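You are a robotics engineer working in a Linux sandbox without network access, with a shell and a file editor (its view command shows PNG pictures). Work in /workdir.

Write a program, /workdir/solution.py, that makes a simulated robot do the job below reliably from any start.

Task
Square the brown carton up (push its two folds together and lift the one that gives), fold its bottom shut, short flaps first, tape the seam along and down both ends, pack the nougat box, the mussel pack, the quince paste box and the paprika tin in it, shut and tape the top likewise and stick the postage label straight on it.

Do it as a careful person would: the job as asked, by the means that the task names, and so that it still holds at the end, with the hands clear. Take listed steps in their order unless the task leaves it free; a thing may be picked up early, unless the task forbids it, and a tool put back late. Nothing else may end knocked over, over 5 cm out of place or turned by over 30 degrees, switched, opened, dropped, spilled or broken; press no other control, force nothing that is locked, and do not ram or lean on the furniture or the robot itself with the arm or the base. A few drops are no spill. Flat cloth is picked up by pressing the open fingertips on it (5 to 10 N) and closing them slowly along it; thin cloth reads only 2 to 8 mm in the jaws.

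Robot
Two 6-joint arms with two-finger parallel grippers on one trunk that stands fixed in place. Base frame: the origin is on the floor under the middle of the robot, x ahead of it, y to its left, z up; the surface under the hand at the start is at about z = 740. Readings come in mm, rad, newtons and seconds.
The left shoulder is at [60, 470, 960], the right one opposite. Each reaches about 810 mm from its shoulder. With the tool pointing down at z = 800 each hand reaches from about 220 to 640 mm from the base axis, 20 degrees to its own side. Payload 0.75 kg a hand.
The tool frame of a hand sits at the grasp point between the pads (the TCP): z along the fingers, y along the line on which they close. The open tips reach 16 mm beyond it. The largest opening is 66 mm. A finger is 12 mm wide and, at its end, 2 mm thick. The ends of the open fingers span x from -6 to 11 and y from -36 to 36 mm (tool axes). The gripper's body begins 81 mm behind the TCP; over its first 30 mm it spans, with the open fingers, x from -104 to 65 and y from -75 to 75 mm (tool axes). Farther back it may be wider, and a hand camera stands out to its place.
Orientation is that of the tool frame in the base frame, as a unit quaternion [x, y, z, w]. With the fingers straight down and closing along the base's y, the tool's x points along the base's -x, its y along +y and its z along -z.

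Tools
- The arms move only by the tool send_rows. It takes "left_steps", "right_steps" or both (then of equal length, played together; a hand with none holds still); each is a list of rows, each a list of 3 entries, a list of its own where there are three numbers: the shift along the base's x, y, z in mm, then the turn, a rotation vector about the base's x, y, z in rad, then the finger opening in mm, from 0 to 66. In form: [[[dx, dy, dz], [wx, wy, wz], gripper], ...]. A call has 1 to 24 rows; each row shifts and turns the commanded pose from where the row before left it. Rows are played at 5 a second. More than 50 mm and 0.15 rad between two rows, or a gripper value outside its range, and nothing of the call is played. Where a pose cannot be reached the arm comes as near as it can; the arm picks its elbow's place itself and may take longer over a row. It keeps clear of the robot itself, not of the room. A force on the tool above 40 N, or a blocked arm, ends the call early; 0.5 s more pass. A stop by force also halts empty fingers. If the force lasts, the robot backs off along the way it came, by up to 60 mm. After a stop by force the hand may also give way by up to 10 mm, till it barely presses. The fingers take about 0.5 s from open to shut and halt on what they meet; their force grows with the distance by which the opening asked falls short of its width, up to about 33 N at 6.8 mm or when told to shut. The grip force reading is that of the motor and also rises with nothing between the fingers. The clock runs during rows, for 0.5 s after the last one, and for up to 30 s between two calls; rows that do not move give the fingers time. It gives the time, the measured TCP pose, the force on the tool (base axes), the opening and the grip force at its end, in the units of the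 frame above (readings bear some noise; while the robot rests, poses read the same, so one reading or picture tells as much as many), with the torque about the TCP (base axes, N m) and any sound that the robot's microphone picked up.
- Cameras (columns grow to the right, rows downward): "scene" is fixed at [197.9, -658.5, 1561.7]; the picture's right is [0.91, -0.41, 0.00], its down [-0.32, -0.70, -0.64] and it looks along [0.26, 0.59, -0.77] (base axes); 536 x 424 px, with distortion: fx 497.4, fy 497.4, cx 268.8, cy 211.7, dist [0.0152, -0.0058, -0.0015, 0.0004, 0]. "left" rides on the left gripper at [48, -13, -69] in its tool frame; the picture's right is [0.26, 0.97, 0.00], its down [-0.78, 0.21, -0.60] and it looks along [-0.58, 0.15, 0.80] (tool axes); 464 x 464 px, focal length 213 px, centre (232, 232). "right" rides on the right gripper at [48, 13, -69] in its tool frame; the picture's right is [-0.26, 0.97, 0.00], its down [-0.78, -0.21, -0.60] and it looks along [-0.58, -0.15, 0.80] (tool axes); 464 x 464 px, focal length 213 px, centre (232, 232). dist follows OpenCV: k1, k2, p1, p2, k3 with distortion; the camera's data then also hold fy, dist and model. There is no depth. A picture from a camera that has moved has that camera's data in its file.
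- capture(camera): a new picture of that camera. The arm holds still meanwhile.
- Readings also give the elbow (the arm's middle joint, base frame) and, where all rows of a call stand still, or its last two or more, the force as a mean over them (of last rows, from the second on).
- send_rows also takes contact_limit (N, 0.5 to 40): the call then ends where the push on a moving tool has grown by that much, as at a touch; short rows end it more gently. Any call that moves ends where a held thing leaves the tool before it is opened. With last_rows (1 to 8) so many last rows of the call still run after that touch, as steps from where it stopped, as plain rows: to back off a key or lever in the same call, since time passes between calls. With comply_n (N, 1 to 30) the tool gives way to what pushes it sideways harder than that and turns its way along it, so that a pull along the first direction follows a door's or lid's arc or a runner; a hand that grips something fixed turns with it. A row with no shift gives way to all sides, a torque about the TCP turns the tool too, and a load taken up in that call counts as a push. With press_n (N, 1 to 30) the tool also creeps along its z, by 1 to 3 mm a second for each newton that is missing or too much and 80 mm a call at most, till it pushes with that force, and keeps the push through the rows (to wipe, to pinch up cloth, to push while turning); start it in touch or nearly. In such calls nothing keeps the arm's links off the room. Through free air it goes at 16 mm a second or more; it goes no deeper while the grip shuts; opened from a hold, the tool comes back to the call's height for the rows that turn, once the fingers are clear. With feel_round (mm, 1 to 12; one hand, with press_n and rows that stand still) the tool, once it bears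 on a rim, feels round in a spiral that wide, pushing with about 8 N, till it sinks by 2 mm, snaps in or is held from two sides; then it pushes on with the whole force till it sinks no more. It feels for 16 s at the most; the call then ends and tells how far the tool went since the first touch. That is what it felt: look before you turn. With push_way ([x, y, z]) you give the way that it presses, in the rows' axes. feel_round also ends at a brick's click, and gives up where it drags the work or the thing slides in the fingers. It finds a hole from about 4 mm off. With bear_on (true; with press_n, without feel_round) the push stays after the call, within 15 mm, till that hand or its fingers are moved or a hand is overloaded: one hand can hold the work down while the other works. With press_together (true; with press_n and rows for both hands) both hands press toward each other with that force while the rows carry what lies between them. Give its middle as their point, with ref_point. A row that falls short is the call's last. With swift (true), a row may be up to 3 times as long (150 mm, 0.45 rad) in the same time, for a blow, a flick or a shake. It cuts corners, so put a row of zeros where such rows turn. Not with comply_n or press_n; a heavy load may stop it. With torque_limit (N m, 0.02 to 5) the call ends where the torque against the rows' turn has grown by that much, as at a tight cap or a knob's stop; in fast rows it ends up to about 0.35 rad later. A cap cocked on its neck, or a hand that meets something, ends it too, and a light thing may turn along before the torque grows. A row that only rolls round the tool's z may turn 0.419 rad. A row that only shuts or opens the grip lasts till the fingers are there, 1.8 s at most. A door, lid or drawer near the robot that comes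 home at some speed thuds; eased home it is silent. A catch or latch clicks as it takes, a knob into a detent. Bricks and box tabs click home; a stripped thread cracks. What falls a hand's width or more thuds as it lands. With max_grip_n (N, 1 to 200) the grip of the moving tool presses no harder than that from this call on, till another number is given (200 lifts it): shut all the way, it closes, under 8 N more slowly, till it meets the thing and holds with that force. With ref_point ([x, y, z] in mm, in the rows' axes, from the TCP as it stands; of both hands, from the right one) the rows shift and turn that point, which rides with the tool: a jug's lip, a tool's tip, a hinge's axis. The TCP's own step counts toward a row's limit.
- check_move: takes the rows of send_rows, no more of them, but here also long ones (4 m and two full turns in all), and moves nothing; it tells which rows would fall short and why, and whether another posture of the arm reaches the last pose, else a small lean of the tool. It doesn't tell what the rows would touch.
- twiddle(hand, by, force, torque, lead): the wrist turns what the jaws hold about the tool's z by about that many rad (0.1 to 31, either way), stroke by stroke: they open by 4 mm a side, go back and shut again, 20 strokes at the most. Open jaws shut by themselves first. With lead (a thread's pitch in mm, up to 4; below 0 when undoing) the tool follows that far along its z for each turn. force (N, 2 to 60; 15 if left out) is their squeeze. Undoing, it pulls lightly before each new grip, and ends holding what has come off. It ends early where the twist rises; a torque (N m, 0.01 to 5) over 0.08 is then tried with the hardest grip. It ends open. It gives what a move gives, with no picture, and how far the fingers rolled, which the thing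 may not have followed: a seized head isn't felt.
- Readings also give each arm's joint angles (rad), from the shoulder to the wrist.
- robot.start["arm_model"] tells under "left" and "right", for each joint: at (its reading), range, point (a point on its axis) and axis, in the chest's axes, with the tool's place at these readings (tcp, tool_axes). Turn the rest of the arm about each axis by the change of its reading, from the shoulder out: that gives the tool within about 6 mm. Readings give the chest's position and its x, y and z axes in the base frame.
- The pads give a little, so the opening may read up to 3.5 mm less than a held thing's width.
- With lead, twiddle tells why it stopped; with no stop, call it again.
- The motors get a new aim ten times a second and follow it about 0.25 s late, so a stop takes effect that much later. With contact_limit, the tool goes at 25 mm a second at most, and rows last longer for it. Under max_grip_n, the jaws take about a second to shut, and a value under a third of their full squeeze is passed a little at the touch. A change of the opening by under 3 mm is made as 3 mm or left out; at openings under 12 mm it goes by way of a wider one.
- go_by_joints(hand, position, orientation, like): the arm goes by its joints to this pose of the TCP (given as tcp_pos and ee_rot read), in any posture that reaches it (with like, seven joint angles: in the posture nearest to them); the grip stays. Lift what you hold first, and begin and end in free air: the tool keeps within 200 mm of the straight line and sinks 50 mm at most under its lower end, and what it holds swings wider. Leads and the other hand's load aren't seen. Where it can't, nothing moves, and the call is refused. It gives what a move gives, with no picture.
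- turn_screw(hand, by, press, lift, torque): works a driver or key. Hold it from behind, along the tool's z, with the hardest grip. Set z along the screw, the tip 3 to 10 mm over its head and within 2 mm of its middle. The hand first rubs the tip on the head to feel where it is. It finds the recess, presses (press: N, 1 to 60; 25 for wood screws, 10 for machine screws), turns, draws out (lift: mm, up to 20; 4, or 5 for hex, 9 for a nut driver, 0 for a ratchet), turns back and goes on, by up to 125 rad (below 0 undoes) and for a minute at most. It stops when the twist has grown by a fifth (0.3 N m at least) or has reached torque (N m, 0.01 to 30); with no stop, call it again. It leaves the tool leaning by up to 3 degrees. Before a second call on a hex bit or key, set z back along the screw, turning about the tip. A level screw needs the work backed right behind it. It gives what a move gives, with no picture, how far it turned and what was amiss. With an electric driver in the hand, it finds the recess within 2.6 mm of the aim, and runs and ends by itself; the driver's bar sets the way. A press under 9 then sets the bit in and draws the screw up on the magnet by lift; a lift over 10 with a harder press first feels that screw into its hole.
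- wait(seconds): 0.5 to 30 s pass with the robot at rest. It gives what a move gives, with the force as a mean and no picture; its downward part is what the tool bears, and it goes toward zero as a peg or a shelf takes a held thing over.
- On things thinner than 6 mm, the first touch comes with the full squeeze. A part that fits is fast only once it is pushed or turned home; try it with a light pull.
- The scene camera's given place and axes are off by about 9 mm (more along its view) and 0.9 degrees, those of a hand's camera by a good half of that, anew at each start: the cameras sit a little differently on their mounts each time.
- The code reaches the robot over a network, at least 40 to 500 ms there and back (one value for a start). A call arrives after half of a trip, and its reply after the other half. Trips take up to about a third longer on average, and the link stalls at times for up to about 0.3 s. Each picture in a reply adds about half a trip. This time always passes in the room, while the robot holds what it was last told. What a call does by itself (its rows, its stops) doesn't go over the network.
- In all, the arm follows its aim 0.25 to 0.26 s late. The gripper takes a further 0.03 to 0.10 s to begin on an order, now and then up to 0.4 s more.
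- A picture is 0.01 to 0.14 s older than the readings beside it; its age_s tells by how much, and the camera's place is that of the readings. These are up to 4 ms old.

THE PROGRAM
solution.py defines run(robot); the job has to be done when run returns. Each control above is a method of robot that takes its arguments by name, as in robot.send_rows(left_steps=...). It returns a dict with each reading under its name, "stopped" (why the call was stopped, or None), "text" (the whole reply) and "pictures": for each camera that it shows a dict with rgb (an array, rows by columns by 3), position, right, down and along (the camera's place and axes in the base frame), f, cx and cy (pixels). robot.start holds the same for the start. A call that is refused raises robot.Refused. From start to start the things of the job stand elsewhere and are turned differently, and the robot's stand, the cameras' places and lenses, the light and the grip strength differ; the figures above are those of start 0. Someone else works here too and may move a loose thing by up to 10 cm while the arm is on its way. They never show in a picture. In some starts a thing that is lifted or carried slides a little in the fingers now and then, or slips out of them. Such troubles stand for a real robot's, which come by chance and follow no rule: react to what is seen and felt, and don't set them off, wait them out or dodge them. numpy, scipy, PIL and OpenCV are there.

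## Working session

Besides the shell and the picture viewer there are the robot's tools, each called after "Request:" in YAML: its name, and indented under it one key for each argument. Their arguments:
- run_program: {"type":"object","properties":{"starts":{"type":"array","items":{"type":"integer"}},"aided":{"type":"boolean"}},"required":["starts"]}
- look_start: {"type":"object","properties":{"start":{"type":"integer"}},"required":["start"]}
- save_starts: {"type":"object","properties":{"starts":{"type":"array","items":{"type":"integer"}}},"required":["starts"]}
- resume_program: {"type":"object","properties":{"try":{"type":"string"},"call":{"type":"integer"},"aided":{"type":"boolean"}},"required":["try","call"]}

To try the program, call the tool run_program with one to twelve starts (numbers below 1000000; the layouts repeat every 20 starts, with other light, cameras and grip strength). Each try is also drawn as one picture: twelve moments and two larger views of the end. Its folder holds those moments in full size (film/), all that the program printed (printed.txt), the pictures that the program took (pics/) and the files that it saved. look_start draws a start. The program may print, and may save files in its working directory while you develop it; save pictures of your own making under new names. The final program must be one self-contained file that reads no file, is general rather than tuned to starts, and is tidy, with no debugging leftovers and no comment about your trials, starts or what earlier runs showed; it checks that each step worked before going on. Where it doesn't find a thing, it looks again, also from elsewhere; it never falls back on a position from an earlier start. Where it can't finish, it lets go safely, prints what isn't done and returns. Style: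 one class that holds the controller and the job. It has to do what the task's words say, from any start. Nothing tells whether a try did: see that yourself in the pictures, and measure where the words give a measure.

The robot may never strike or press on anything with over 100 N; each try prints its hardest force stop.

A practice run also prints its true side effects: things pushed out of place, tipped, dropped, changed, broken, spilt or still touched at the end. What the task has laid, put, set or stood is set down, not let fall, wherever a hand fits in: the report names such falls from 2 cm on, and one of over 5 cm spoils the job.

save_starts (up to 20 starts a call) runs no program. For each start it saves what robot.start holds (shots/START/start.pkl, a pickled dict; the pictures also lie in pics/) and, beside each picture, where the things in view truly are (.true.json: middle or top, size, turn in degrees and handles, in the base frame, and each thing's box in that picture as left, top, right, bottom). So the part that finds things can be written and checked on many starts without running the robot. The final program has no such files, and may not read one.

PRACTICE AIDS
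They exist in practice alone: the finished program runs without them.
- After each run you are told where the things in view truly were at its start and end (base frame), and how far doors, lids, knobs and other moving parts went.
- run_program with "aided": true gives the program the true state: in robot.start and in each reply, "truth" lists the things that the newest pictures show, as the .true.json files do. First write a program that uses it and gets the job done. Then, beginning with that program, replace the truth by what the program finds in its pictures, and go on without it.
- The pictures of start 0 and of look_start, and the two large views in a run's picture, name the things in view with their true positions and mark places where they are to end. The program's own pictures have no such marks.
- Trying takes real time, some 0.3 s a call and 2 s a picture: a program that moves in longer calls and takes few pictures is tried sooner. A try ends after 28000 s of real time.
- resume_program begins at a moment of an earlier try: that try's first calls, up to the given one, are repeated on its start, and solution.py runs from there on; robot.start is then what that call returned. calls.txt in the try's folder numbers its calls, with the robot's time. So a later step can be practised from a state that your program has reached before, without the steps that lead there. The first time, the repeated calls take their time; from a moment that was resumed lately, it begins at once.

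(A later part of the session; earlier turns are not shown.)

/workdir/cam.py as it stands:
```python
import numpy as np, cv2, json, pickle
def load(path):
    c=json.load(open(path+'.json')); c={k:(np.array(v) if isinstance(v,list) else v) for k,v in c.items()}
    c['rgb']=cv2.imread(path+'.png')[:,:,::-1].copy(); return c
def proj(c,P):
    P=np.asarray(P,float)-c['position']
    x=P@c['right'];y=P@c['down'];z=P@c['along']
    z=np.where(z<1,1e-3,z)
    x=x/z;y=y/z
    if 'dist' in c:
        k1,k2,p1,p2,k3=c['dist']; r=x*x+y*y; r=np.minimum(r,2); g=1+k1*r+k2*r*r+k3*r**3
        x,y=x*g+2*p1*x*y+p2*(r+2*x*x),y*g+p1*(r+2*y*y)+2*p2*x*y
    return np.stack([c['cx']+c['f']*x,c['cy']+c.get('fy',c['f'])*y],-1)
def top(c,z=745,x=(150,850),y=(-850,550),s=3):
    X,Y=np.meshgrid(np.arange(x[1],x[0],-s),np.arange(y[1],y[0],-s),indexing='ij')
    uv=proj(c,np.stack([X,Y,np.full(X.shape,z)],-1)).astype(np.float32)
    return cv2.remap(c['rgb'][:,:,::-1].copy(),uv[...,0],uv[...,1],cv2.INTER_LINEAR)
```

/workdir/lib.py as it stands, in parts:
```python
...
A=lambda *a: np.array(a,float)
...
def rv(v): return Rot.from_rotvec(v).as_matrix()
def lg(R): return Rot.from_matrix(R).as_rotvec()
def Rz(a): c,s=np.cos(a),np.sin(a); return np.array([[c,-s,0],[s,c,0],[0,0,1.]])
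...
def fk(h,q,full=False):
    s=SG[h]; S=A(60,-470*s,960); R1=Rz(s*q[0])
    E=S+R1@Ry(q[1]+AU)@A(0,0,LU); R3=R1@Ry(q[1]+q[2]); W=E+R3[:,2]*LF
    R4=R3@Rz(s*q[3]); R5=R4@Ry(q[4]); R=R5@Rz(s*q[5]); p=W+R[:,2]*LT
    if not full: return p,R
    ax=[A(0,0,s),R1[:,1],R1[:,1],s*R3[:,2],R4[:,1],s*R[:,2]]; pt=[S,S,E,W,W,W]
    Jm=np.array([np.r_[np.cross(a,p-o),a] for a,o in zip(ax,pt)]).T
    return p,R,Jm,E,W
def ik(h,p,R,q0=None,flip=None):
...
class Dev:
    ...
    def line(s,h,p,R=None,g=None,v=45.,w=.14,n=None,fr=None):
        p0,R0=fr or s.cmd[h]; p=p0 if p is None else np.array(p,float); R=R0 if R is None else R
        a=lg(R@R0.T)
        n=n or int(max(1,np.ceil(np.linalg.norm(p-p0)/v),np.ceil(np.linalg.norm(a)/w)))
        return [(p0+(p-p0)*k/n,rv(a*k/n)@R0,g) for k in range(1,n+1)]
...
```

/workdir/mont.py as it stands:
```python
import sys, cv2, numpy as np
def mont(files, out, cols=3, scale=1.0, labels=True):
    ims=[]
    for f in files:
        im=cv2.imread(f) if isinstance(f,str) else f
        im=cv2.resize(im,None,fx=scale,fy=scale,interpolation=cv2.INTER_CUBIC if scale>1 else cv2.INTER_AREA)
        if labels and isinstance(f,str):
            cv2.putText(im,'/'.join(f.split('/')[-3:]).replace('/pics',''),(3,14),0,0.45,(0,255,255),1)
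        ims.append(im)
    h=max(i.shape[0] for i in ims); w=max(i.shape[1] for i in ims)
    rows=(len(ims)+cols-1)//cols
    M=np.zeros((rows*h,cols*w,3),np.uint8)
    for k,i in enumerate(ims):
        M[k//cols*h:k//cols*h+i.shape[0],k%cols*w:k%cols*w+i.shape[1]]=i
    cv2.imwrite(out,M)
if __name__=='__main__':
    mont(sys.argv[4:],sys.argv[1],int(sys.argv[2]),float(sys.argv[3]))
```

Request:
run_program:
  starts: [4,8,28]
  aided: true

```text
start 4: the program ran to its end; ended at 212 s after 83 calls; force stops 0; side effects: none; picture: runs/004_start4/film.png
truly, at the start (base frame, mm): brown carton middle [343.0, -103.0, 742.0], turned -78.0 degrees; nougat box middle [286.0, 214.0, 759.0], turned -87.0 degrees; brown carton inside top [302.0, -112.0, 816.0], turned -78.0 degrees; mussel pack middle [370.0, 230.0, 762.0], turned -92.0 degrees; quince paste box middle [472.0, 106.0, 766.0], turned -93.0 degrees; paprika tin middle [352.0, 105.0, 781.0], turned -83.0 degrees; postage label middle [485.0, 231.0, 823.0], turned -89.0 degrees; parcel board middle [411.0, 180.0, 744.0], turned -89.0 degrees; label feeder middle [511.0, 232.0, 785.0], turned -89.0 degrees; brown carton left bottom flap middle [257.0, -89.0, 748.0], turned to 0.0 degrees (shut 90.0, open 0.0); brown carton front bottom flap middle [260.0, -121.0, 742.0], turned to 0.0 degrees (shut 90.0, open 0.0); brown carton left top flap middle [416.0, -54.0, 748.0], turned to 0.0 degrees (shut 90.0, open 0.0); brown carton left wall middle [336.0, -71.0, 748.0], turned to 2.0 degrees (shut 90.0, open 0.0); brown carton back bottom flap middle [291.0, -263.0, 751.0], turned to 0.0 degrees (shut 90.0, open 0.0); brown carton front top flap middle [426.0, -85.0, 742.0],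 turned to 0.0 degrees (shut 90.0, open 0.0); brown carton back wall middle [374.0, -245.0, 751.0], turned to 178.0 degrees (shut 90.0, open 0.0)
truly, at the end (base frame, mm): brown carton middle [343.0, -103.0, 742.0], turned -78.0 degrees; nougat box middle [286.0, 214.0, 759.0], turned -87.0 degrees; brown carton inside top [302.0, -112.0, 816.0], turned -78.0 degrees; mussel pack middle [370.0, 230.0, 762.0], turned -92.0 degrees; quince paste box middle [472.0, 106.0, 766.0], turned -93.0 degrees; paprika tin middle [352.0, 105.0, 781.0], turned -83.0 degrees; postage label middle [485.0, 231.0, 823.0], turned -89.0 degrees; label feeder middle [511.0, 232.0, 785.0], turned -89.0 degrees; red tape gun middle [417.0, -479.0, 777.0], turned 1.0 degrees; parcel board middle [411.0, 180.0, 744.0], turned -89.0 degrees; brown carton back bottom flap middle [291.0, -263.0, 751.0], turned to 0.0 degrees (shut 90.0, open 0.0); tape gun board middle [419.0, -492.0, 744.0], turned -89.0 degrees; brown carton back wall middle [374.0, -245.0, 751.0], turned to 178.0 degrees (shut 90.0, open 0.0); brown carton back top flap middle [457.0, -227.0, 751.0], turned to 0.0 degrees (shut 90.0, open 0.0); brown carton front bottom flap middle [260.0, -121.0, 742.0], turned to 0.0 degrees (shut 90.0, open 0.0)
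truly, parts that move: brown carton left bottom flap turns from 90 (shut) to 0 (open) degrees: 0 at the start, 0 to 0 on the way, 0 at the end; brown carton front bottom flap turns from 90 (shut) to 0 (open) degrees: 0 at the start, 0 to 0 on the way, 0 at the end; brown carton left top flap turns from 90 (shut) to 0 (open) degrees: 0 at the start, 0 to 0 on the way, 0 at the end; brown carton left wall turns from 90 (shut) to 0 (open) degrees: 2 at the start, 2 to 2 on the way, 2 at the end; brown carton back bottom flap turns from 90 (shut) to 0 (open) degrees: 0 at the start, 0 to 0 on the way, 0 at the end; brown carton front top flap turns from 90 (shut) to 0 (open) degrees: 0 at the start, 0 to 0 on the way, 0 at the end; brown carton back wall turns from 90 (shut) to 0 (open) degrees: 178 at the start, 178 to 178 on the way, 178 at the end; brown carton back top flap turns from 90 (shut) to 0 (open) degrees: 0 at the start, 0 to 0 on the way, 0 at the end
] err [-1.31  0.75 -3.69] [-0.6  0.4  0.4] F [3.6 9.1 1.9] gap 66.0 gf 0.0
[29] right at [458.  -31.8 952.8] err [-3.24 -1.97 -1.79] [-0.4  1.6  0.7] F [-2.5 -2.4  1.2] gap 66.0 gf 0.1
[31] right at [ 289.8 -185.3 1049.3] err [ 2.39  1.64 -4.41] [-0.4  2.2 -0.1] F [7.1 7.9 1.5] gap 66.0 gf 0.0
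[33] right at [ 314.8   -1.3 1005.3] err [-0.61 -4.39 -1.33] [-0.3  1.3  0.3] F [ -5.  -10.1  -1.9] gap 66.0 gf 0.1
[35] right at [ 208.8 -115.3  978.8] err [ 1.06  0.61 -5.27] [-0.4  0.1 -0.1] F [ 4.6 10.1  0.2] gap 66.0 gf 0.1
[37] right at [284.5 -52.4 977. ] err [-1.7  -0.58  5.43] [ 0.5 -0.  -0.4] F [0.4 0.4 4. ] gap 66.0 gf 0.0
[39] right at [ 299.3 -397.3 1076.7] err [-0.7  2.7 -3.3] [ 0.7  1.  -0.1] F [ 0.6  1.4 -5.6] gap 66.0 gf 0.1
[40] left at [ 364.   294.7 1001.8] err [-0.51  2.38  6.6 ] [-0.7  1.2  0.1] F [-0.7  1.3  3.2] gap 66.0 gf 0.1
[42] left at [209.  268.3 937.3] err [-0.19  0.72  4.67] [ 0.5  1.1 -0.4] F [-0.2 -8.8 -1.3] gap 66.0 gf 0.1
[45] left at [460.8 243.4 987.9] err [-2.35  0.09  2.36] [0.9 1.9 0. ] F [-14.9   7.6  -5.6] gap 66.0 gf 0.1
[47] left at [364.8 348.8 941. ] err [-1.16 -0.79 -0.44] [-0.6  1.9 -0.8] F [11.2 -2.2 -0.9] gap 66.0 gf 0.0
[50] left at [228.3 240.1 969.4] err [-0.75  0.3   3.15] [ 0.3  1.  -0.5] F [ 3.4 -7.5  1.1] gap 66.0 gf 0.0
[52] left at [359.9 267.6 998.9] err [-4.13  0.97  3.45] [-0.8  0.8 -0.5] F [-9.3  4.4 -4.8] gap 66.0 gf 0.1
[55] left at [290.3 467.  941.8] err [-1.45  0.11  5.41] [-0.8  1.7 -1.2] F [ 9.1  4.8 -1.1] gap 66.0 gf 0.0
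[58] left at [ 294.8  229.2 1005.6] err [-3.47  2.85  3.09] [-0.1 -0.3  0.3] F [-6.8  6.9 -3.4] gap 66.0 gf 0.1
[61] left at [407.6 435.3 971.5] err [-3.8  -1.1   3.94] [-0.6  1.6 -0.7] F [-10.3  -3.2  -3.2] gap 66.0 gf 0.1
[63] left at [389.8 260.1 943. ] err [-3.83  2.62  3.26] [0.1 2.4 0.2] F [-8.7  5.8 -2.1] gap 66.0 gf 0.1
[65] left at [263.8 438.1 975.4] err [-0.26  0.04  5.49] [-0.6  1.2 -1.1] F [9.1 2.6 0.6] gap 66.0 gf 0.0
[69] left at [293.9 241.6 960.8] err [-3.76  3.05  3.37] [ 1.  -0.4  0.7] F [-5.2  7.2 -1.2] gap 66.0 gf 0.1
[73] left at [427.3 279.5 967.3] err [-3.94 -0.91  3.43] [ 0.4  1.9 -0. ] F [-11.8   5.4  -2.7] gap 66.0 gf 0.0
[77] left at [ 275.5  159.1 1036.2] err [ 1.49 -1.73 -2.86] [ 1.6 -0.1  0.1] F [ 6.2 -9.1  0.9] gap 66.0 gf 0.2
[80] left at [ 224.4  323.6 1050.5] err [-0.74 -2.68  5.83] [-0.5  1.3 -0.5] F [ 4.5 -6.7  3.5] gap 66.0 gf 0.0
[82] left at [ 354.7  277.3 1082.4] err [-4.35  0.66  2.38] [ 0.5  2.  -0. ] F [-9.3  4.8 -6.3] gap 66.0 gf 0.1

start 8: the program ran to its end; ended at 187 s after 80 calls; force stops 0; side effects: none; picture: runs/004_start8/film.png
truly, at the start (base frame, mm): brown carton middle [468.0, -123.0, 742.0], turned -113.0 degrees; nougat box middle [348.0, 215.0, 759.0], turned -91.0 degrees; brown carton inside top [429.0, -106.0, 816.0], turned -113.0 degrees; mussel pack middle [434.0, 226.0, 762.0], turned -96.0 degrees; quince paste box middle [528.0, 96.0, 766.0], turned -97.0 degrees; paprika tin middle [408.0, 102.0, 781.0], turned -87.0 degrees; postage label middle [549.0, 220.0, 823.0], turned -93.0 degrees; parcel board middle [471.0, 174.0, 744.0], turned -93.0 degrees; label feeder middle [575.0, 219.0, 785.0], turned -93.0 degrees; brown carton left bottom flap middle [406.0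, -61.0, 748.0], turned to 0.0 degrees (shut 90.0, open 0.0); brown carton back bottom flap middle [334.0, -223.0, 751.0], turned to 0.0 degrees (shut 90.0, open 0.0); brown carton front bottom flap middle [390.0, -90.0, 742.0], turned to 0.0 degrees (shut 90.0, open 0.0); brown carton left wall middle [481.0, -92.0, 748.0], turned to 2.0 degrees (shut 90.0, open 0.0); brown carton back wall middle [412.0, -256.0, 751.0], turned to 178.0 degrees (shut 90.0, open 0.0); brown carton left top flap middle [556.0, -124.0, 748.0], turned to 0.0 degrees (shut 90.0, open 0.0); brown carton back top flap middle [490.0, -289.0, 751.0], turned to 0.0 degrees (shut 90.0, open 0.0)
truly, at the end (base frame, mm): nougat box middle [348.0, 215.0, 759.0], turned -91.0 degrees; brown carton inside top [429.0, -106.0, 816.0], turned -113.0 degrees; mussel pack middle [434.0, 226.0, 762.0], turned -96.0 degrees; quince paste box middle [528.0, 96.0, 766.0], turned -97.0 degrees; paprika tin middle [408.0, 102.0, 781.0], turned -87.0 degrees; postage label middle [549.0, 220.0, 823.0], turned -93.0 degrees; brown carton right bottom flap middle [325.0, -255.0, 744.0], turned to -0.0 degrees (shut 90.0, open 0.0); red tape gun middle [452.0, -524.0, 777.0], turned 13.0 degrees; parcel board middle [471.0, 174.0, 744.0], turned -93.0 degrees; label feeder middle [575.0, 219.0, 785.0], turned -93.0 degrees; brown carton back bottom flap middle [334.0, -223.0, 751.0], turned to 0.0 degrees (shut 90.0, open 0.0); brown carton back wall middle [412.0, -256.0, 751.0], turned to 178.0 degrees (shut 90.0, open 0.0); tape gun board middle [456.0, -536.0, 744.0], turned -77.0 degrees; brown carton back top flap middle [490.0, -289.0, 751.0], turned to 0.0 degrees (shut 90.0, open 0.0)
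truly, parts that move: brown carton left bottom flap turns from 90 (shut) to 0 (open) degrees: 0 at the start, 0 to 0 on the way, 0 at the end; brown carton back bottom flap turns from 90 (shut) to 0 (open) degrees: 0 at the start, 0 to 0 on the way, 0 at the end; brown carton front bottom flap turns from 90 (shut) to 0 (open) degrees: 0 at the start, 0 to 0 on the way, 0 at the end; brown carton left wall turns from 90 (shut) to 0 (open) degrees: 2 at the start, 2 to 2 on the way, 2 at the end; brown carton back wall turns from 90 (shut) to 0 (open) degrees: 178 at the start, 178 to 178 on the way, 178 at the end; brown carton left top flap turns from 90 (shut) to 0 (open) degrees: 0 at the start, 0 to 0 on the way, 0 at the end; brown carton back top flap turns from 90 (shut) to 0 (open) degrees: 0 at the start, 0 to 0 on the way, 0 at the end; brown carton front top flap turns from 90 (shut) to 0 (open) degrees: 0 at the start, 0 to 0 on the way, 0 at the end
7   1.05 -11.7 ] [-0.5  2.5  0.5] F [ 7.3  7.1 -1.3] gap 65.9 gf 0.1
[29] right at [ 440.2  -23.8 1011.1] err [ 0.38 -5.09 -1.53] [-1.8  1.8  0.2] F [-5.4 -6.8  0.2] gap 65.9 gf 0.0
[32] right at [ 394.4 -181.6  983.2] err [  0.46   1.05 -11.57] [-0.4  2.3  0.4] F [11.8  9.9  0.7] gap 65.9 gf 0.1
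[34] right at [274.9  83.6 974.3] err [ 0.45 -3.6  -1.36] [-0.7  1.6  0.5] F [ -3.8 -23.9  -3.8] gap 65.9 gf 0.0
[36] right at [ 349.6 -160.2 1002.4] err [ 1.44 -0.04 -9.62] [-0.7  2.3  0.3] F [7.9 9.2 0. ] gap 65.9 gf 0.1
[38] right at [ 379.9   -7.5 1004.6] err [ 0.49 -6.59 -2.03] [-0.8  1.5  0.1] F [ -7.8 -12.8  -2.5] gap 65.9 gf 0.0
[40] right at [ 303.4 -400.2 1081. ] err [ 3.4 -0.2  1. ] [0.5 0.7 0.5] F [6.8 3.5 0.5] gap 65.9 gf 0.0
[41] left at [ 422.1  315.8 1015.6] err [-2.79  1.87  3.93] [-0.4  1.7  0.2] F [-10.    4.4  -2.8] gap 65.9 gf 0.0
[44] left at [ 326.   128.5 1000.2] err [-0.35  0.66  4.93] [ 0.4 -0.6  0.3] F [-1.6  3.5  1.8] gap 65.9 gf 0.2
[48] left at [275.7  92.9 943.9] err [0.84 0.46 6.81] [ 0.7 -0.4  1.1] F [ 0.4 -2.6  3.9] gap 65.9 gf 0.0
[52] left at [ 370.6  204.4 1020.8] err [ 1.1  -2.57 -8.07] [ 1.4  0.8 -0.3] F [ 3.7 -3.8 -2.8] gap 65.9 gf 0.0
[54] left at [ 372.6  181.4 1019.7] err [1.1  0.22 8.32] [-0.3 -0.4 -0.1] F [ 1.7 -0.3  5.4] gap 65.9 gf 0.1
[56] left at [359.8 189.9 988.6] err [ 1.34 -0.9  -4.82] [0.9 0.7 0.1] F [  8.8 -10.2   2.6] gap 65.9 gf 0.0
[58] left at [202.2 293.  977.2] err [ 0.78 -0.93  5.63] [ 0.3  1.2 -0.1] F [ 2.6 -9.8 -1.4] gap 65.9 gf 0.1
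[60] left at [427.1 287.2 996.1] err [-1.41 -1.12  0.9 ] [-0.3  1.3 -0.1] F [-11.1   4.2  -4.4] gap 65.9 gf 0.0
[62] left at [273.4 263.8 934.5] err [0.21 0.22 1.87] [ 0.8  1.3 -0.4] F [ 2.7 -8.8 -1.1] gap 65.9 gf 0.0
[64] left at [291.5 238.5 963.2] err [-1.55  2.7  -3.05] [ 1.2  1.5 -0.7] F [-0.6 -0.3 -6. ] gap 65.9 gf 0.1
[66] left at [427.  262.1 997.4] err [-1.03 -0.53  1.95] [-0.5  0.8 -0.2] F [-10.4   4.5  -3.4] gap 65.9 gf 0.1
[69] left at [354.7 461.8 937.5] err [-1.05 -1.09  1.11] [-1.   2.1 -0.9] F [ 9.5  5.1 -1.4] gap 65.9 gf 0.0
[72] left at [ 361.3  224.8 1005.4] err [-0.97  2.45  2.89] [-0.1 -0.2  0.2] F [-8.5  6.7 -4.3] gap 65.9 gf 0.1
[75] left at [473.4 431.8 970. ] err [-2.   -0.6   2.44] [-0.2  1.5 -0.4] F [-11.2  -2.6  -3.3] gap 65.9 gf 0.1
[77] left at [454.7 256.7 941.3] err [-2.93  3.22  1.56] [0.1 2.  0.1] F [-11.    6.2  -1.5] gap 65.9 gf 0.0
[79] left at [328.9 432.  973.5] err [ 0.84 -2.06  3.59] [-0.6  1.9 -1.1] F [9.  3.4 1.1] gap 65.9 gf 0.1

start 28: the program ran to its end; ended at 210 s after 80 calls; force stops 0; side effects: none; picture: runs/004_start28/film.png
truly, at the start (base frame, mm): nougat box middle [348.0, 215.0, 759.0], turned -91.0 degrees; brown carton inside top [429.0, -106.0, 816.0], turned -113.0 degrees; mussel pack middle [434.0, 226.0, 762.0], turned -96.0 degrees; quince paste box middle [528.0, 96.0, 766.0], turned -97.0 degrees; paprika tin middle [408.0, 102.0, 781.0], turned -87.0 degrees; postage label middle [549.0, 220.0, 823.0], turned -93.0 degrees; brown carton back bottom flap middle [334.0, -223.0, 751.0], turned to 0.0 degrees (shut 90.0, open 0.0); brown carton front bottom flap middle [390.0, -90.0, 742.0], turned to 0.0 degrees (shut 90.0, open 0.0); brown carton left bottom flap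 middle [406.0, -61.0, 748.0], turned to 0.0 degrees (shut 90.0, open 0.0); brown carton back wall middle [412.0, -256.0, 751.0], turned to 178.0 degrees (shut 90.0, open 0.0); brown carton left wall middle [481.0, -92.0, 748.0], turned to 2.0 degrees (shut 90.0, open 0.0); brown carton back top flap middle [490.0, -289.0, 751.0], turned to 0.0 degrees (shut 90.0, open 0.0); brown carton front top flap middle [547.0, -155.0, 742.0], turned to 0.0 degrees (shut 90.0, open 0.0); brown carton left top flap middle [556.0, -124.0, 748.0], turned to 0.0 degrees (shut 90.0, open 0.0); parcel board middle [471.0, 174.0, 744.0], turned -93.0 degrees; label feeder middle [575.0, 219.0, 785.0], turned -93.0 degrees
truly, at the end (base frame, mm): nougat box middle [348.0, 215.0, 759.0], turned -91.0 degrees; brown carton inside top [429.0, -106.0, 816.0], turned -113.0 degrees; mussel pack middle [434.0, 226.0, 762.0], turned -96.0 degrees; quince paste box middle [528.0, 96.0, 766.0], turned -97.0 degrees; paprika tin middle [408.0, 102.0, 781.0], turned -87.0 degrees; postage label middle [549.0, 220.0, 823.0], turned -93.0 degrees; red tape gun middle [452.0, -524.0, 777.0], turned 13.0 degrees; parcel board middle [471.0, 174.0, 744.0], turned -93.0 degrees; brown carton back bottom flap middle [334.0, -223.0, 751.0], turned to 0.0 degrees (shut 90.0, open 0.0); brown carton back wall middle [412.0, -256.0, 751.0], turned to 178.0 degrees (shut 90.0, open 0.0); label feeder middle [575.0, 219.0, 785.0], turned -93.0 degrees; brown carton back top flap middle [490.0, -289.0, 751.0], turned to 0.0 degrees (shut 90.0, open 0.0); tape gun board middle [456.0, -536.0, 744.0], turned -77.0 degrees
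truly, parts that move: brown carton back bottom flap turns from 90 (shut) to 0 (open) degrees: 0 at the start, 0 to 0 on the way, 0 at the end; brown carton front bottom flap turns from 90 (shut) to 0 (open) degrees: 0 at the start, 0 to 0 on the way, 0 at the end; brown carton left bottom flap turns from 90 (shut) to 0 (open) degrees: 0 at the start, 0 to 0 on the way, 0 at the end; brown carton back wall turns from 90 (shut) to 0 (open) degrees: 178 at the start, 178 to 178 on the way, 178 at the end; brown carton left wall turns from 90 (shut) to 0 (open) degrees: 2 at the start, 2 to 2 on the way, 2 at the end; brown carton back top flap turns from 90 (shut) to 0 (open) degrees: 0 at the start, 0 to 0 on the way, 0 at the end; brown carton front top flap turns from 90 (shut) to 0 (open) degrees: 0 at the start, 0 to 0 on the way, 0 at the end; brown carton left top flap turns from 90 (shut) to 0 (open) degrees: 0 at the start, 0 to 0 on the way, 0 at the end
-10.6 ] [-0.5  2.5  0.4] F [13.2 11.1  1.6] gap 65.9 gf 0.0
[29] right at [ 440.2  -21.7 1010.5] err [ 0.38 -2.99 -2.13] [-1.8  1.9 -0. ] F [ -9.9 -10.6  -2. ] gap 65.9 gf 0.0
[32] right at [ 394.9 -180.6  983.4] err [  0.96   2.05 -11.37] [-0.1  2.4  0.4] F [10.8 10.2  1.2] gap 65.9 gf 0.0
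[34] right at [276.9  85.7 973.9] err [ 2.45 -1.5  -1.76] [-0.6  1.6  0.4] F [ -3.6 -22.3  -3.5] gap 65.9 gf 0.1
[36] right at [ 349.2 -157.6 1002.5] err [ 1.04  2.56 -9.52] [-1.   1.8  0.3] F [10.2 12.   2.7] gap 65.9 gf 0.1
[38] right at [ 380.5   -4.9 1005. ] err [ 1.09 -3.99 -1.63] [-0.7  1.3  0.4] F [ -8.1 -10.6  -2.9] gap 65.9 gf 0.1
[40] right at [ 303.4 -394.5 1079.5] err [ 3.4  5.5 -0.5] [0.5 0.5 0.6] F [6.8 2.7 1.5] gap 65.9 gf 0.0
[41] left at [ 421.1  317.6 1014.5] err [-3.79  3.67  2.83] [-0.4  2.1  0.4] F [-10.1   4.6  -3. ] gap 65.9 gf 0.1
[44] left at [326.2 129.4 999. ] err [-0.15  1.56  3.73] [ 0.2 -0.6  0.3] F [-2.   5.3 -0.2] gap 65.9 gf 0.0
[48] left at [274.2  93.4 942.4] err [-0.66  0.96  5.31] [ 0.4 -0.5  1.3] F [ 1.1 -2.   3.8] gap 65.9 gf 0.2
[52] left at [ 369.1  207.1 1017.5] err [ -0.4    0.13 -11.37] [ 1.2  0.9 -0.2] F [-0.3 -0.9 -6.5] gap 65.9 gf 0.0
[54] left at [ 372.3  182.2 1016.7] err [0.8  1.02 5.32] [-0.5 -0.6 -0.1] F [1.3 0.9 4.5] gap 65.9 gf 0.0
[56] left at [358.3 190.  985.8] err [-0.16 -0.8  -7.62] [0.5 0.9 0.1] F [ 7.6 -8.6  2.6] gap 65.9 gf 0.1
[58] left at [201.1 293.5 974.3] err [-0.32 -0.43  2.73] [ 0.6  1.4 -0.1] F [  1.4 -10.1  -1.3] gap 65.9 gf 0.2
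[60] left at [425.2 290.8 998.2] err [-3.31  2.48  3.  ] [-0.2  1.3 -0.3] F [-11.    3.   -4.4] gap 65.9 gf 0.1
[62] left at [272.8 265.4 934.8] err [-0.39  1.82  2.17] [ 0.6  1.6 -0.2] F [ 2.8 -9.9 -1.9] gap 65.9 gf 0.0
[64] left at [290.3 238.5 961. ] err [-2.75  2.7  -5.25] [ 1.2  1.5 -0.7] F [-1.1  0.5 -5.4] gap 65.9 gf 0.0
[66] left at [427.3 265.2 997.7] err [-0.73  2.57  2.25] [-0.5  1.1 -0.4] F [-11.7   5.   -4.6] gap 65.9 gf 0.1
[69] left at [354.9 462.6 937.4] err [-0.85 -0.29  1.01] [-0.8  2.2 -1.1] F [ 9.3  5.2 -1.6] gap 65.9 gf 0.0
[72] left at [ 360.5  226.3 1006.1] err [-1.77  3.95  3.59] [-0.3 -0.1  0.2] F [-8.9  6.5 -4.8] gap 65.9 gf 0.1
[75] left at [472.2 432.8 969.4] err [-3.2   0.4   1.84] [-0.3  1.5 -0.6] F [-12.7  -4.5  -2.6] gap 65.9 gf 0.2
[77] left at [456.8 257.  941.9] err [-0.83  3.52  2.16] [0.1 2.  0.2] F [-10.9   6.3  -1.9] gap 65.9 gf 0.1
[79] left at [326.7 434.4 972.1] err [-1.36  0.34  2.19] [-0.6  2.  -1.1] F [8.6 2.8 1. ] gap 65.9 gf 0.0
```

```bash
cd /workdir; cat > an1.py <<'E'
from lib import *
from cam import proj
from scipy.optimize import least_squares
import itertools
def corners(t):
    c=np.array(t['centre']); s=np.array(t['size'])/2; R=Rz(np.radians(t['yaw']))
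    return np.array([c+R@(s*np.array(k)) for k in itertools.product((-1,1),repeat=3)])
for s in (4,8,28):
    D=pickle.load(open(f'runs/004_start{s}/cal.pkl','rb'))
    for h in ('right','left'):
        E=[];T=[];S=[];Q=[]
        for d in D:
            if d['h']!=h: continue
            st=d['st']; q=np.array(st[h+'_joint angles'])[[0,1,3,4,5,6]]
            p,R,Jm,_,_=fk(h,q,True); Jm[:3]/=1000
            tau=Jm.T@np.r_[st[h+'_force'],st[h+'_moment']]
            E.append(q-d['qc']); T.append(tau); S.append(np.sign(d['qc']-d['q0'])); Q.append(d['qc']-d['q0'])
        E,T,S=map(np.array,(E,T,S))
        if s==4 and h=='left':
            for e,t,q in zip(E,T,Q): print((e*1000).round(0),t.round(2),q.round(2))
        print(s,h,'kp',np.array([np.polyfit(E[:,j],T[:,j],1)[0] for j in range(6)]),'dead mrad',np.array([np.polyfit(S[:,j],E[:,j]*1000,1) for j in range(6)]).T.round(1).tolist(),'fric',np.array([np.polyfit(S[:,j],T[:,j],1)[0] for j in range(6)]))
E
python3 an1.py
```

```text
4 right kp [18.75  2.56 57.93 -3.94 12.96 -0.3 ] dead mrad [[-2.0, -9.2, -2.8, -6.9, -2.3, -11.8], [-5.7, 11.6, -12.8, 5.1, 26.6, 1.1]] fric [-0.2   0.26 -3.    0.05 -0.93 -0.  ]
[-18.   1. -23.  20.  38. -16.] [-0.2  -0.87 -0.4  -0.22  0.46 -0.04] [ 0.18  0.27  0.03  0.13 -0.44 -1.17]
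[-11. -22. -12.  25.   6. -57.] [ 1.17  0.23 -2.43 -0.63 -1.36 -0.  ] [ 1.12 -0.14  0.64 -1.1  -0.04  1.59]
[  1.  19. -36.   3.  54.   0.] [ 0.27  1.81  5.17 -0.05  3.01  0.05] [-1.07  0.59 -1.21  0.99  0.29 -2.67]
[ -6.  22. -20.   8.  39. -11.] [-0.45  0.35 -3.13  0.31 -1.88 -0.11] [-0.36 -0.4   0.76  0.42 -0.33  0.79]
[ -9.  -7. -15.  28.  11. -42.] [ 0.32 -0.05 -2.56 -0.57 -1.26  0.05] [ 1.18 -0.27  0.25 -1.11 -0.06  1.86]
[ -8.  -9.   0.  22.  18. -20.] [0.5  1.09 3.98 0.03 1.9  0.03] [-0.77  0.26 -0.49  0.73  0.15 -1.24]
[  3.  10. -31. -26.  45.  34.] [-1.    0.13 -2.96  0.74 -1.73 -0.01] [-1.16 -0.23  0.65  0.74  0.02 -2.04]
[  1. -20.  10.  -2.   3.   6.] [ 0.1   0.99  3.92 -0.29  2.31 -0.02] [ 1.31  0.12 -0.55 -0.63 -0.05  3.5 ]
[  0.   5. -16.  -5.  42.  12.] [ 1.35  0.66  3.57 -0.7   1.63 -0.03] [-0.91  0.22 -0.05  0.41  0.15 -2.96]
[ -9.   6. -20.  20.  52. -14.] [-0.13  1.19  3.95  0.04  2.28  0.05] [ 0.78  0.09 -0.14 -0.59 -0.15  0.56]
[ -0.  12. -29. -13.  38.  16.] [-0.91 -0.04 -2.74  0.78 -1.82  0.02] [-1.1  -0.73  0.79  0.77  0.1  -0.64]
[ 21. -20.   1. -77.  27.  86.] [-0.5   0.71  3.41 -0.06  1.87  0.03] [ 1.29  0.2  -0.12 -0.7  -0.85  3.9 ]
[  2.  10. -25.   9.  48.  -0.] [0.23 0.72 3.97 0.17 2.27 0.03] [-0.29  0.59 -0.84 -0.05  0.9  -3.72]
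[  9.  23. -19. -19.  19.  12.] [ 0.05  0.36 -2.95 -0.11 -2.32 -0.02] [ 0.52 -0.32  0.17 -0.05 -0.08  3.75]
[-17.   9. -31.  32.  15. -36.] [ 0.48 -0.27 -2.94 -0.37 -1.96  0.07] [ 0.1  -0.58  0.51 -0.38  0.09 -2.02]
[ -2.   9. -24.  10.  46.  -3.] [0.33 1.1  4.29 0.17 2.49 0.01] [-0.5   0.46 -0.51  0.4  -0.04 -1.47]
4 left kp [-19.78   0.67  81.97  -5.17  42.13  -0.11] dead mrad [[-1.5, -3.4, -4.4, 0.2, 5.3, -0.6], [-2.6, 3.3, -18.1, 2.1, 31.9, -2.1]] fric [ 0.06  0.36 -3.27  0.18  0.09 -0.01]
8 right kp [35.99  0.5  -7.84  0.72 34.58 -0.53] dead mrad [[-2.2, -15.7, 0.9, -2.5, -10.2, -5.1], [-5.7, 21.3, -19.6, 8.1, 28.8, -7.9]] fric [-0.25  0.44 -3.72 -0.13 -1.41 -0.01]
8 left kp [-38.43  21.63 163.32 -10.41  41.46  -0.72] dead mrad [[-3.2, -4.3, -4.5, -4.2, -6.1, -2.2], [-2.5, 5.9, -16.7, 6.2, 19.3, -9.0]] fric [ 0.08 -0.2  -2.7   0.2   0.16  0.  ]
28 right kp [ 65.46   2.55 -15.79  -0.17  35.92  -0.45] dead mrad [[-2.2, -13.5, 1.6, -4.3, -9.4, -4.9], [-4.1, 27.3, -30.1, 6.7, 31.8, -5.8]] fric [-0.26  0.64 -3.67 -0.07 -1.52 -0.02]
28 left kp [-44.76  20.92  61.35  -8.76  32.65  -1.  ] dead mrad [[-1.2, -4.4, -3.3, -4.9, -5.6, -2.7], [-5.3, 4.0, -11.5, 7.4, 17.8, -11.0]] fric [-0.06 -0.23 -2.74  0.22  0.31  0.01]
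```

```bash
cd /workdir; cat > an1.py <<'E'
from lib import *
from cam import proj
from scipy.optimize import least_squares
for s in (4,8,28):
    D=pickle.load(open(f'runs/004_start{s}/cal.pkl','rb'))
    for h in ('right','left'):
        DD=[d for d in D if d['h']==h]
        Qm=np.array([np.array(d['st'][h+'_joint angles'])[[0,1,3,4,5,6]] for d in DD])
        fe=np.array([np.r_[fk(h,q)[0]-d['st'][h+'_tcp_pos'],np.degrees(lg(fk(h,q)[1]@Rot.from_quat(d['st'][h+'_ee_rot']).as_matrix().T))] for q,d in zip(Qm,DD)])
        print(s,h,'fk err mean',fe.mean(0),'max',np.abs(fe).max(0))
        S=np.array([np.tanh((d['qc']-d['q0'])/.03) for d in DD])
        def errs(x):
            return np.array([q-ik(h,fk(h,d['qc'])[0]+x[:3],fk(h,d['qc'])[1]@rv(x[3:6]),q) for q,d in zip(Qm,DD)])
        def res(x): return (errs(x)-S*x[6:12]-x[12:18]*A(0,1,1,0,1,0)).ravel()
        r=least_squares(res,np.zeros(18),loss='soft_l1',f_scale=.004,x_scale=[3]*3+[.01]*15)
        print('   off',r.x[:3],np.degrees(r.x[3:6]),'dead',r.x[6:12]*1000,'bias',r.x[12:]*1000,'rms',res(r.x).reshape(-1,6).std(0)*1000)
        if s==4 and h=='right':
            for e,d in zip(errs(r.x),DD): print((e*1000).round(0),(d['qc']-d['q0']).round(2),d['qc'].round(2),d['st'][h+'_force'],d['st'][h+'_moment'])
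E
python3 an1.py
```

```text
4 right fk err mean [ 0.3   0.14 -0.02 -0.04 -0.02  0.03] max [0.83 0.6  0.51 0.12 0.17 0.12]
   off [-0.68 -0.18  8.39] [-0.92 -0.64 -0.06] dead [ -2.66 -11.54  -7.63  -2.42  -1.76  -1.69] bias [38.97 17.79 10.1   0.   -4.26  0.  ] rms [1.54 4.67 3.71 2.83 3.71 2.23]
[ 3. 13.  1. -9. -4.  5.] [-1.2  -0.95  1.37  0.71 -0.4  -2.31] [-0.16 -0.77  2.65  0.72  1.3  -1.27] [6.0, -0.4, 3.0] [-0.03, 0.21, 0.17]
[-3.  5. 19. -1. -3.  2.] [ 0.94  1.22 -1.46 -0.4  -0.27 -0.76] [ 0.78  0.45  1.18  0.32  1.03 -2.03] [-9.5, -11.4, -3.8] [0.02, -0.01, -0.04]
[-0. 29.  1.  4. -8. -4.] [-0.21 -0.61  0.74 -0.12  0.16  0.06] [ 0.58 -0.16  1.92  0.2   1.19 -1.97] [8.3, 6.3, 0.8] [0.18, -0.16, -0.05]
[ -1.  -0.  29.  -7. -10.  -1.] [ 0.28  0.6  -0.62  0.13 -0.26  0.51] [ 0.86  0.43  1.3   0.33  0.93 -1.46] [-7.5, -10.6, -1.3] [-0.26, 0.11, 0.1]
[ 3. 30.  3. -1. -6.  0.] [-0.5  -0.53  0.51 -0.09  0.38 -0.15] [ 0.36 -0.09  1.82  0.24  1.31 -1.61] [10.1, 4.7, 1.6] [0.14, -0.16, -0.05]
[-3.  8. 16.  1. -4. -1.] [ 0.61  0.7  -0.85 -0.13 -0.04  1.04] [ 0.97  0.61  0.96  0.1   1.27 -0.57] [-9.5, -15.4, -5.4] [0.24, -0.12, 0.02]
[ 2. 26.  0. -3.  5.  4.] [-0.49 -0.81  1.39  0.47 -0.72 -2.26] [ 0.48 -0.2   2.35  0.57  0.55 -2.84] [7.6, 5.4, 0.0] [-0.08, 0.21, 0.15]
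[-4.  8. 12.  3.  1. -1.] [ 0.47  0.45 -0.79 -0.5   0.06  0.86] [ 0.95  0.25  1.57  0.07  0.61 -1.97] [-6.6, -9.8, -2.8] [0.22, -0.06, -0.01]
[-1. 30.  6.  0. -6. -1.] [-0.   -0.27  0.25 -0.09  0.72  1.82] [ 0.95 -0.02  1.81 -0.02  1.33 -0.15] [3.9, 6.2, -1.3] [0.18, -0.17, 0.04]
[-2.  8. 17.  4. -4.  1.] [ 0.58  0.82 -1.06 -0.66  0.2   0.1 ] [ 1.53  0.8   0.75 -0.68  1.54 -0.05] [0.0, -15.9, -1.9] [0.13, 0.1, 0.15]
[ 4. 30.  5. -2. -1. -2.] [-0.43 -0.82  0.97  0.69 -0.13  0.87] [ 1.09 -0.02  1.72  0.01  1.41  0.82] [3.6, 9.1, 1.9] [-0.22, 0.06, 0.05]
[ 2.  7. 17. -2. -3. -4.] [-0.44  0.69 -0.68  0.59 -0.24 -2.24] [ 0.66  0.67  1.04  0.6   1.17 -1.41] [-2.5, -2.4, 1.2] [-0.24, 0.17, 0.13]
[-7. 31.  4.  7. -7. -5.] [ 0.26 -0.69  0.58 -0.64  0.33  0.66] [ 0.91 -0.02  1.62 -0.04  1.5  -0.76] [7.1, 7.9, 1.5] [0.24, -0.11, 0.04]
[-5.  4. 20.  1. -5. -2.] [ 0.16  0.33 -0.21  0.03 -0.56  0.3 ] [ 1.08  0.31  1.41 -0.01  0.94 -0.46] [-5.0, -10.1, -1.9] [-0.25, 0.15, -0.01]
[-3. 34.  3. -0. -9. -1.] [ 0.12 -0.26  0.37 -0.04  0.28  1.48] [ 1.2   0.04  1.78 -0.05  1.22  1.02] [4.6, 10.1, 0.2] [0.25, -0.01, 0.01]
[ 1.  6.  0. -1.  4.  1.] [-0.34  0.06  0.23  1.17 -0.62 -0.94] [0.86 0.1  2.01 1.12 0.6  0.08] [0.4, 0.4, 4.0] [-0.05, 0.09, 0.2]
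4 left fk err mean [ 0.24 -0.12 -0.02  0.04  0.01 -0.02] max [0.98 0.53 0.47 0.16 0.2  0.15]
   off [-0.82 -0.8   9.19] [ 1.01 -0.84  0.12] dead [-3.56 -8.72 -8.44 -4.52 -4.27 -3.03] bias [20.13 12.28  6.32  0.   -1.71  0.  ] rms [1.98 5.24 2.97 2.33 3.41 2.42]
8 right fk err mean [ 0.28  0.25 -0.14 -0.02 -0.03  0.03] max [0.94 0.83 0.75 0.21 0.25 0.18]
   off [ 1.1  -0.56  8.48] [-0.93 -0.67 -0.06] dead [ -2.95 -18.26  -7.28  -2.59  -4.42  -4.25] bias [22.41 21.17 13.21 -0.   -2.01  0.  ] rms [2.13 4.45 5.28 4.65 3.84 4.89]
8 left fk err mean [ 0.23 -0.13  0.03  0.05  0.01 -0.03] max [0.6  0.83 0.65 0.19 0.2  0.18]
   off [ 0.6  -0.61 10.62] [ 0.73 -0.61  0.01] dead [ -3.86 -12.41  -8.09  -3.38  -3.94  -1.76] bias [437.59  18.46   8.58  -0.    -6.7    0.  ] rms [3.23 4.76 3.83 3.53 3.95 3.99]
28 right fk err mean [ 0.28  0.27 -0.19 -0.03 -0.01  0.05] max [0.79 0.75 1.4  0.13 0.16 0.14]
   off [1.41 2.08 6.86] [-0.88 -0.79 -0.1 ] dead [ -2.14 -19.04 -10.17  -4.02  -3.95  -2.71] bias [20.08 18.92 11.7  -0.    3.14  0.  ] rms [2.3  7.94 8.08 2.21 5.28 3.06]
28 left fk err mean [ 0.32 -0.21  0.19  0.03 -0.01 -0.05] max [0.71 1.05 0.51 0.11 0.2  0.16]
   off [-0.26  0.31  8.35] [ 1.01 -0.58  0.05] dead [ -3.46 -10.85  -6.88  -4.66  -2.97  -3.11] bias [-101.48   16.31    5.06    0.     -2.8     0.  ] rms [2.72 5.14 2.95 2.96 3.06 4.25]
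```

```bash
cd /workdir; cat > an2.py <<'E'
from lib import *
from cam import proj
from scipy.optimize import least_squares
import itertools
def corners(t):
    c=np.array(t['centre']); s=np.array(t['size'])/2; R=Rz(np.radians(t['yaw']))
    return np.array([c+R@(s*np.array(k)) for k in itertools.product((-1,1),repeat=3)])
def pert(c,Rt,pt,x):
    # perturb about the TCP, rotation in tool frame, translation in base
    dR=Rt@rv(x[3:])@Rt.T
    c2=dict(c); c2['position']=pt+x[:3]+dR@(c['position']-pt)
    for k in('right','down','along'): c2[k]=dR@c[k]
    return c2
out={}
for s in (4,8,28):
    D=pickle.load(open(f'runs/004_start{s}/cal.pkl','rb'))
    for d in D:
        h=d['h']; c=d['pic']; pt=np.array(d['st'][h+'_tcp_pos']); Rt=Rot.from_quat(d['st'][h+'_ee_rot']).as_matrix()
        T=[t for t in d['truth'] if 'box' in t and t['name'] in('nougat box','mussel pack','quince paste box','paprika tin','postage label')]
        dark=cv2.dilate((c['rgb'].max(2)<55).astype(np.uint8),np.ones((5,5)))
        def res(x,W=None):
            c2=pert(c,Rt,pt,x); r=[]
            for t in T:
                uv=proj(c2,corners(t)); b=np.r_[uv.min(0),uv.max(0)]; B=np.array(t['box'],float)
                w=((B>1)&(B<463))*1.
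                r.append((b-B)*w)
            return np.r_[np.concatenate(r),x[:3]/30,x[3:]*3]
        if len(T)<4: continue
        r=least_squares(res,np.zeros(6),loss='soft_l1',f_scale=2,x_scale=[5]*3+[.02]*3)
        r=least_squares(res,r.x,loss='cauchy',f_scale=1,x_scale=[5]*3+[.02]*3)
        e=res(r.x)[:-6]; n=((np.abs(e)<1.5)&(e!=0)).sum()
        if n<13: continue
        q=d['qc']; g=Rt.T@A(0,0,-1)
        print(s,h,n,'dp',r.x[:3].round(0),'dR tool',np.degrees(r.x[3:]).round(1),'base',np.degrees(Rt@r.x[3:]).round(1),'q',q.round(1))
        out.setdefault((s,h),[]).append((d,r.x))
pickle.dump(out,open('v/camfit.pkl','wb'))
E
python3 an2.py
```

```text
(no output)
```

```bash
cd /workdir; python3 - <<'E'
from lib import *
from cam import proj
from mont import mont
import itertools
def corners(t):
    c=np.array(t['centre']); s=np.array(t['size'])/2; R=Rz(np.radians(t['yaw']))
    return np.array([c+R@(s*np.array(k)) for k in itertools.product((-1,1),repeat=3)])
D=pickle.load(open(f'runs/004_start4/cal.pkl','rb'))
print([(t['name'],t.get('box')) for t in D[20]['truth']])
ims=[]
for d in D[1:8:2]+D[16:24]:
    im=d['pic']['rgb'][:,:,::-1].copy()
    for t in d['truth']:
        if t['name'] in('nougat box','mussel pack','quince paste box','paprika tin','postage label','parcel board'):
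            uv=proj(d['pic'],corners(t))
            for a,b in itertools.combinations(range(8),2):
                if bin(a^b).count('1')==1 and np.abs(uv).max()<3000: cv2.line(im,tuple(uv[a].astype(int)),tuple(uv[b].astype(int)),(0,255,0),1)
    ims.append(im)
mont(ims,'v/a.png',4)
E
```

```text
[('nougat box', None), ('brown carton inside', None), ('mussel pack', None), ('quince paste box', None), ('paprika tin', None), ('postage label', None), ('parcel board', None), ('label feeder', None), ('red tape gun', None), ('brown carton back bottom flap', None), ('tape gun board', None), ('brown carton back wall', None), ('brown carton left wall', None), ('brown carton left bottom flap', None), ('brown carton back top flap', None), ('brown carton left top flap', None)]
```

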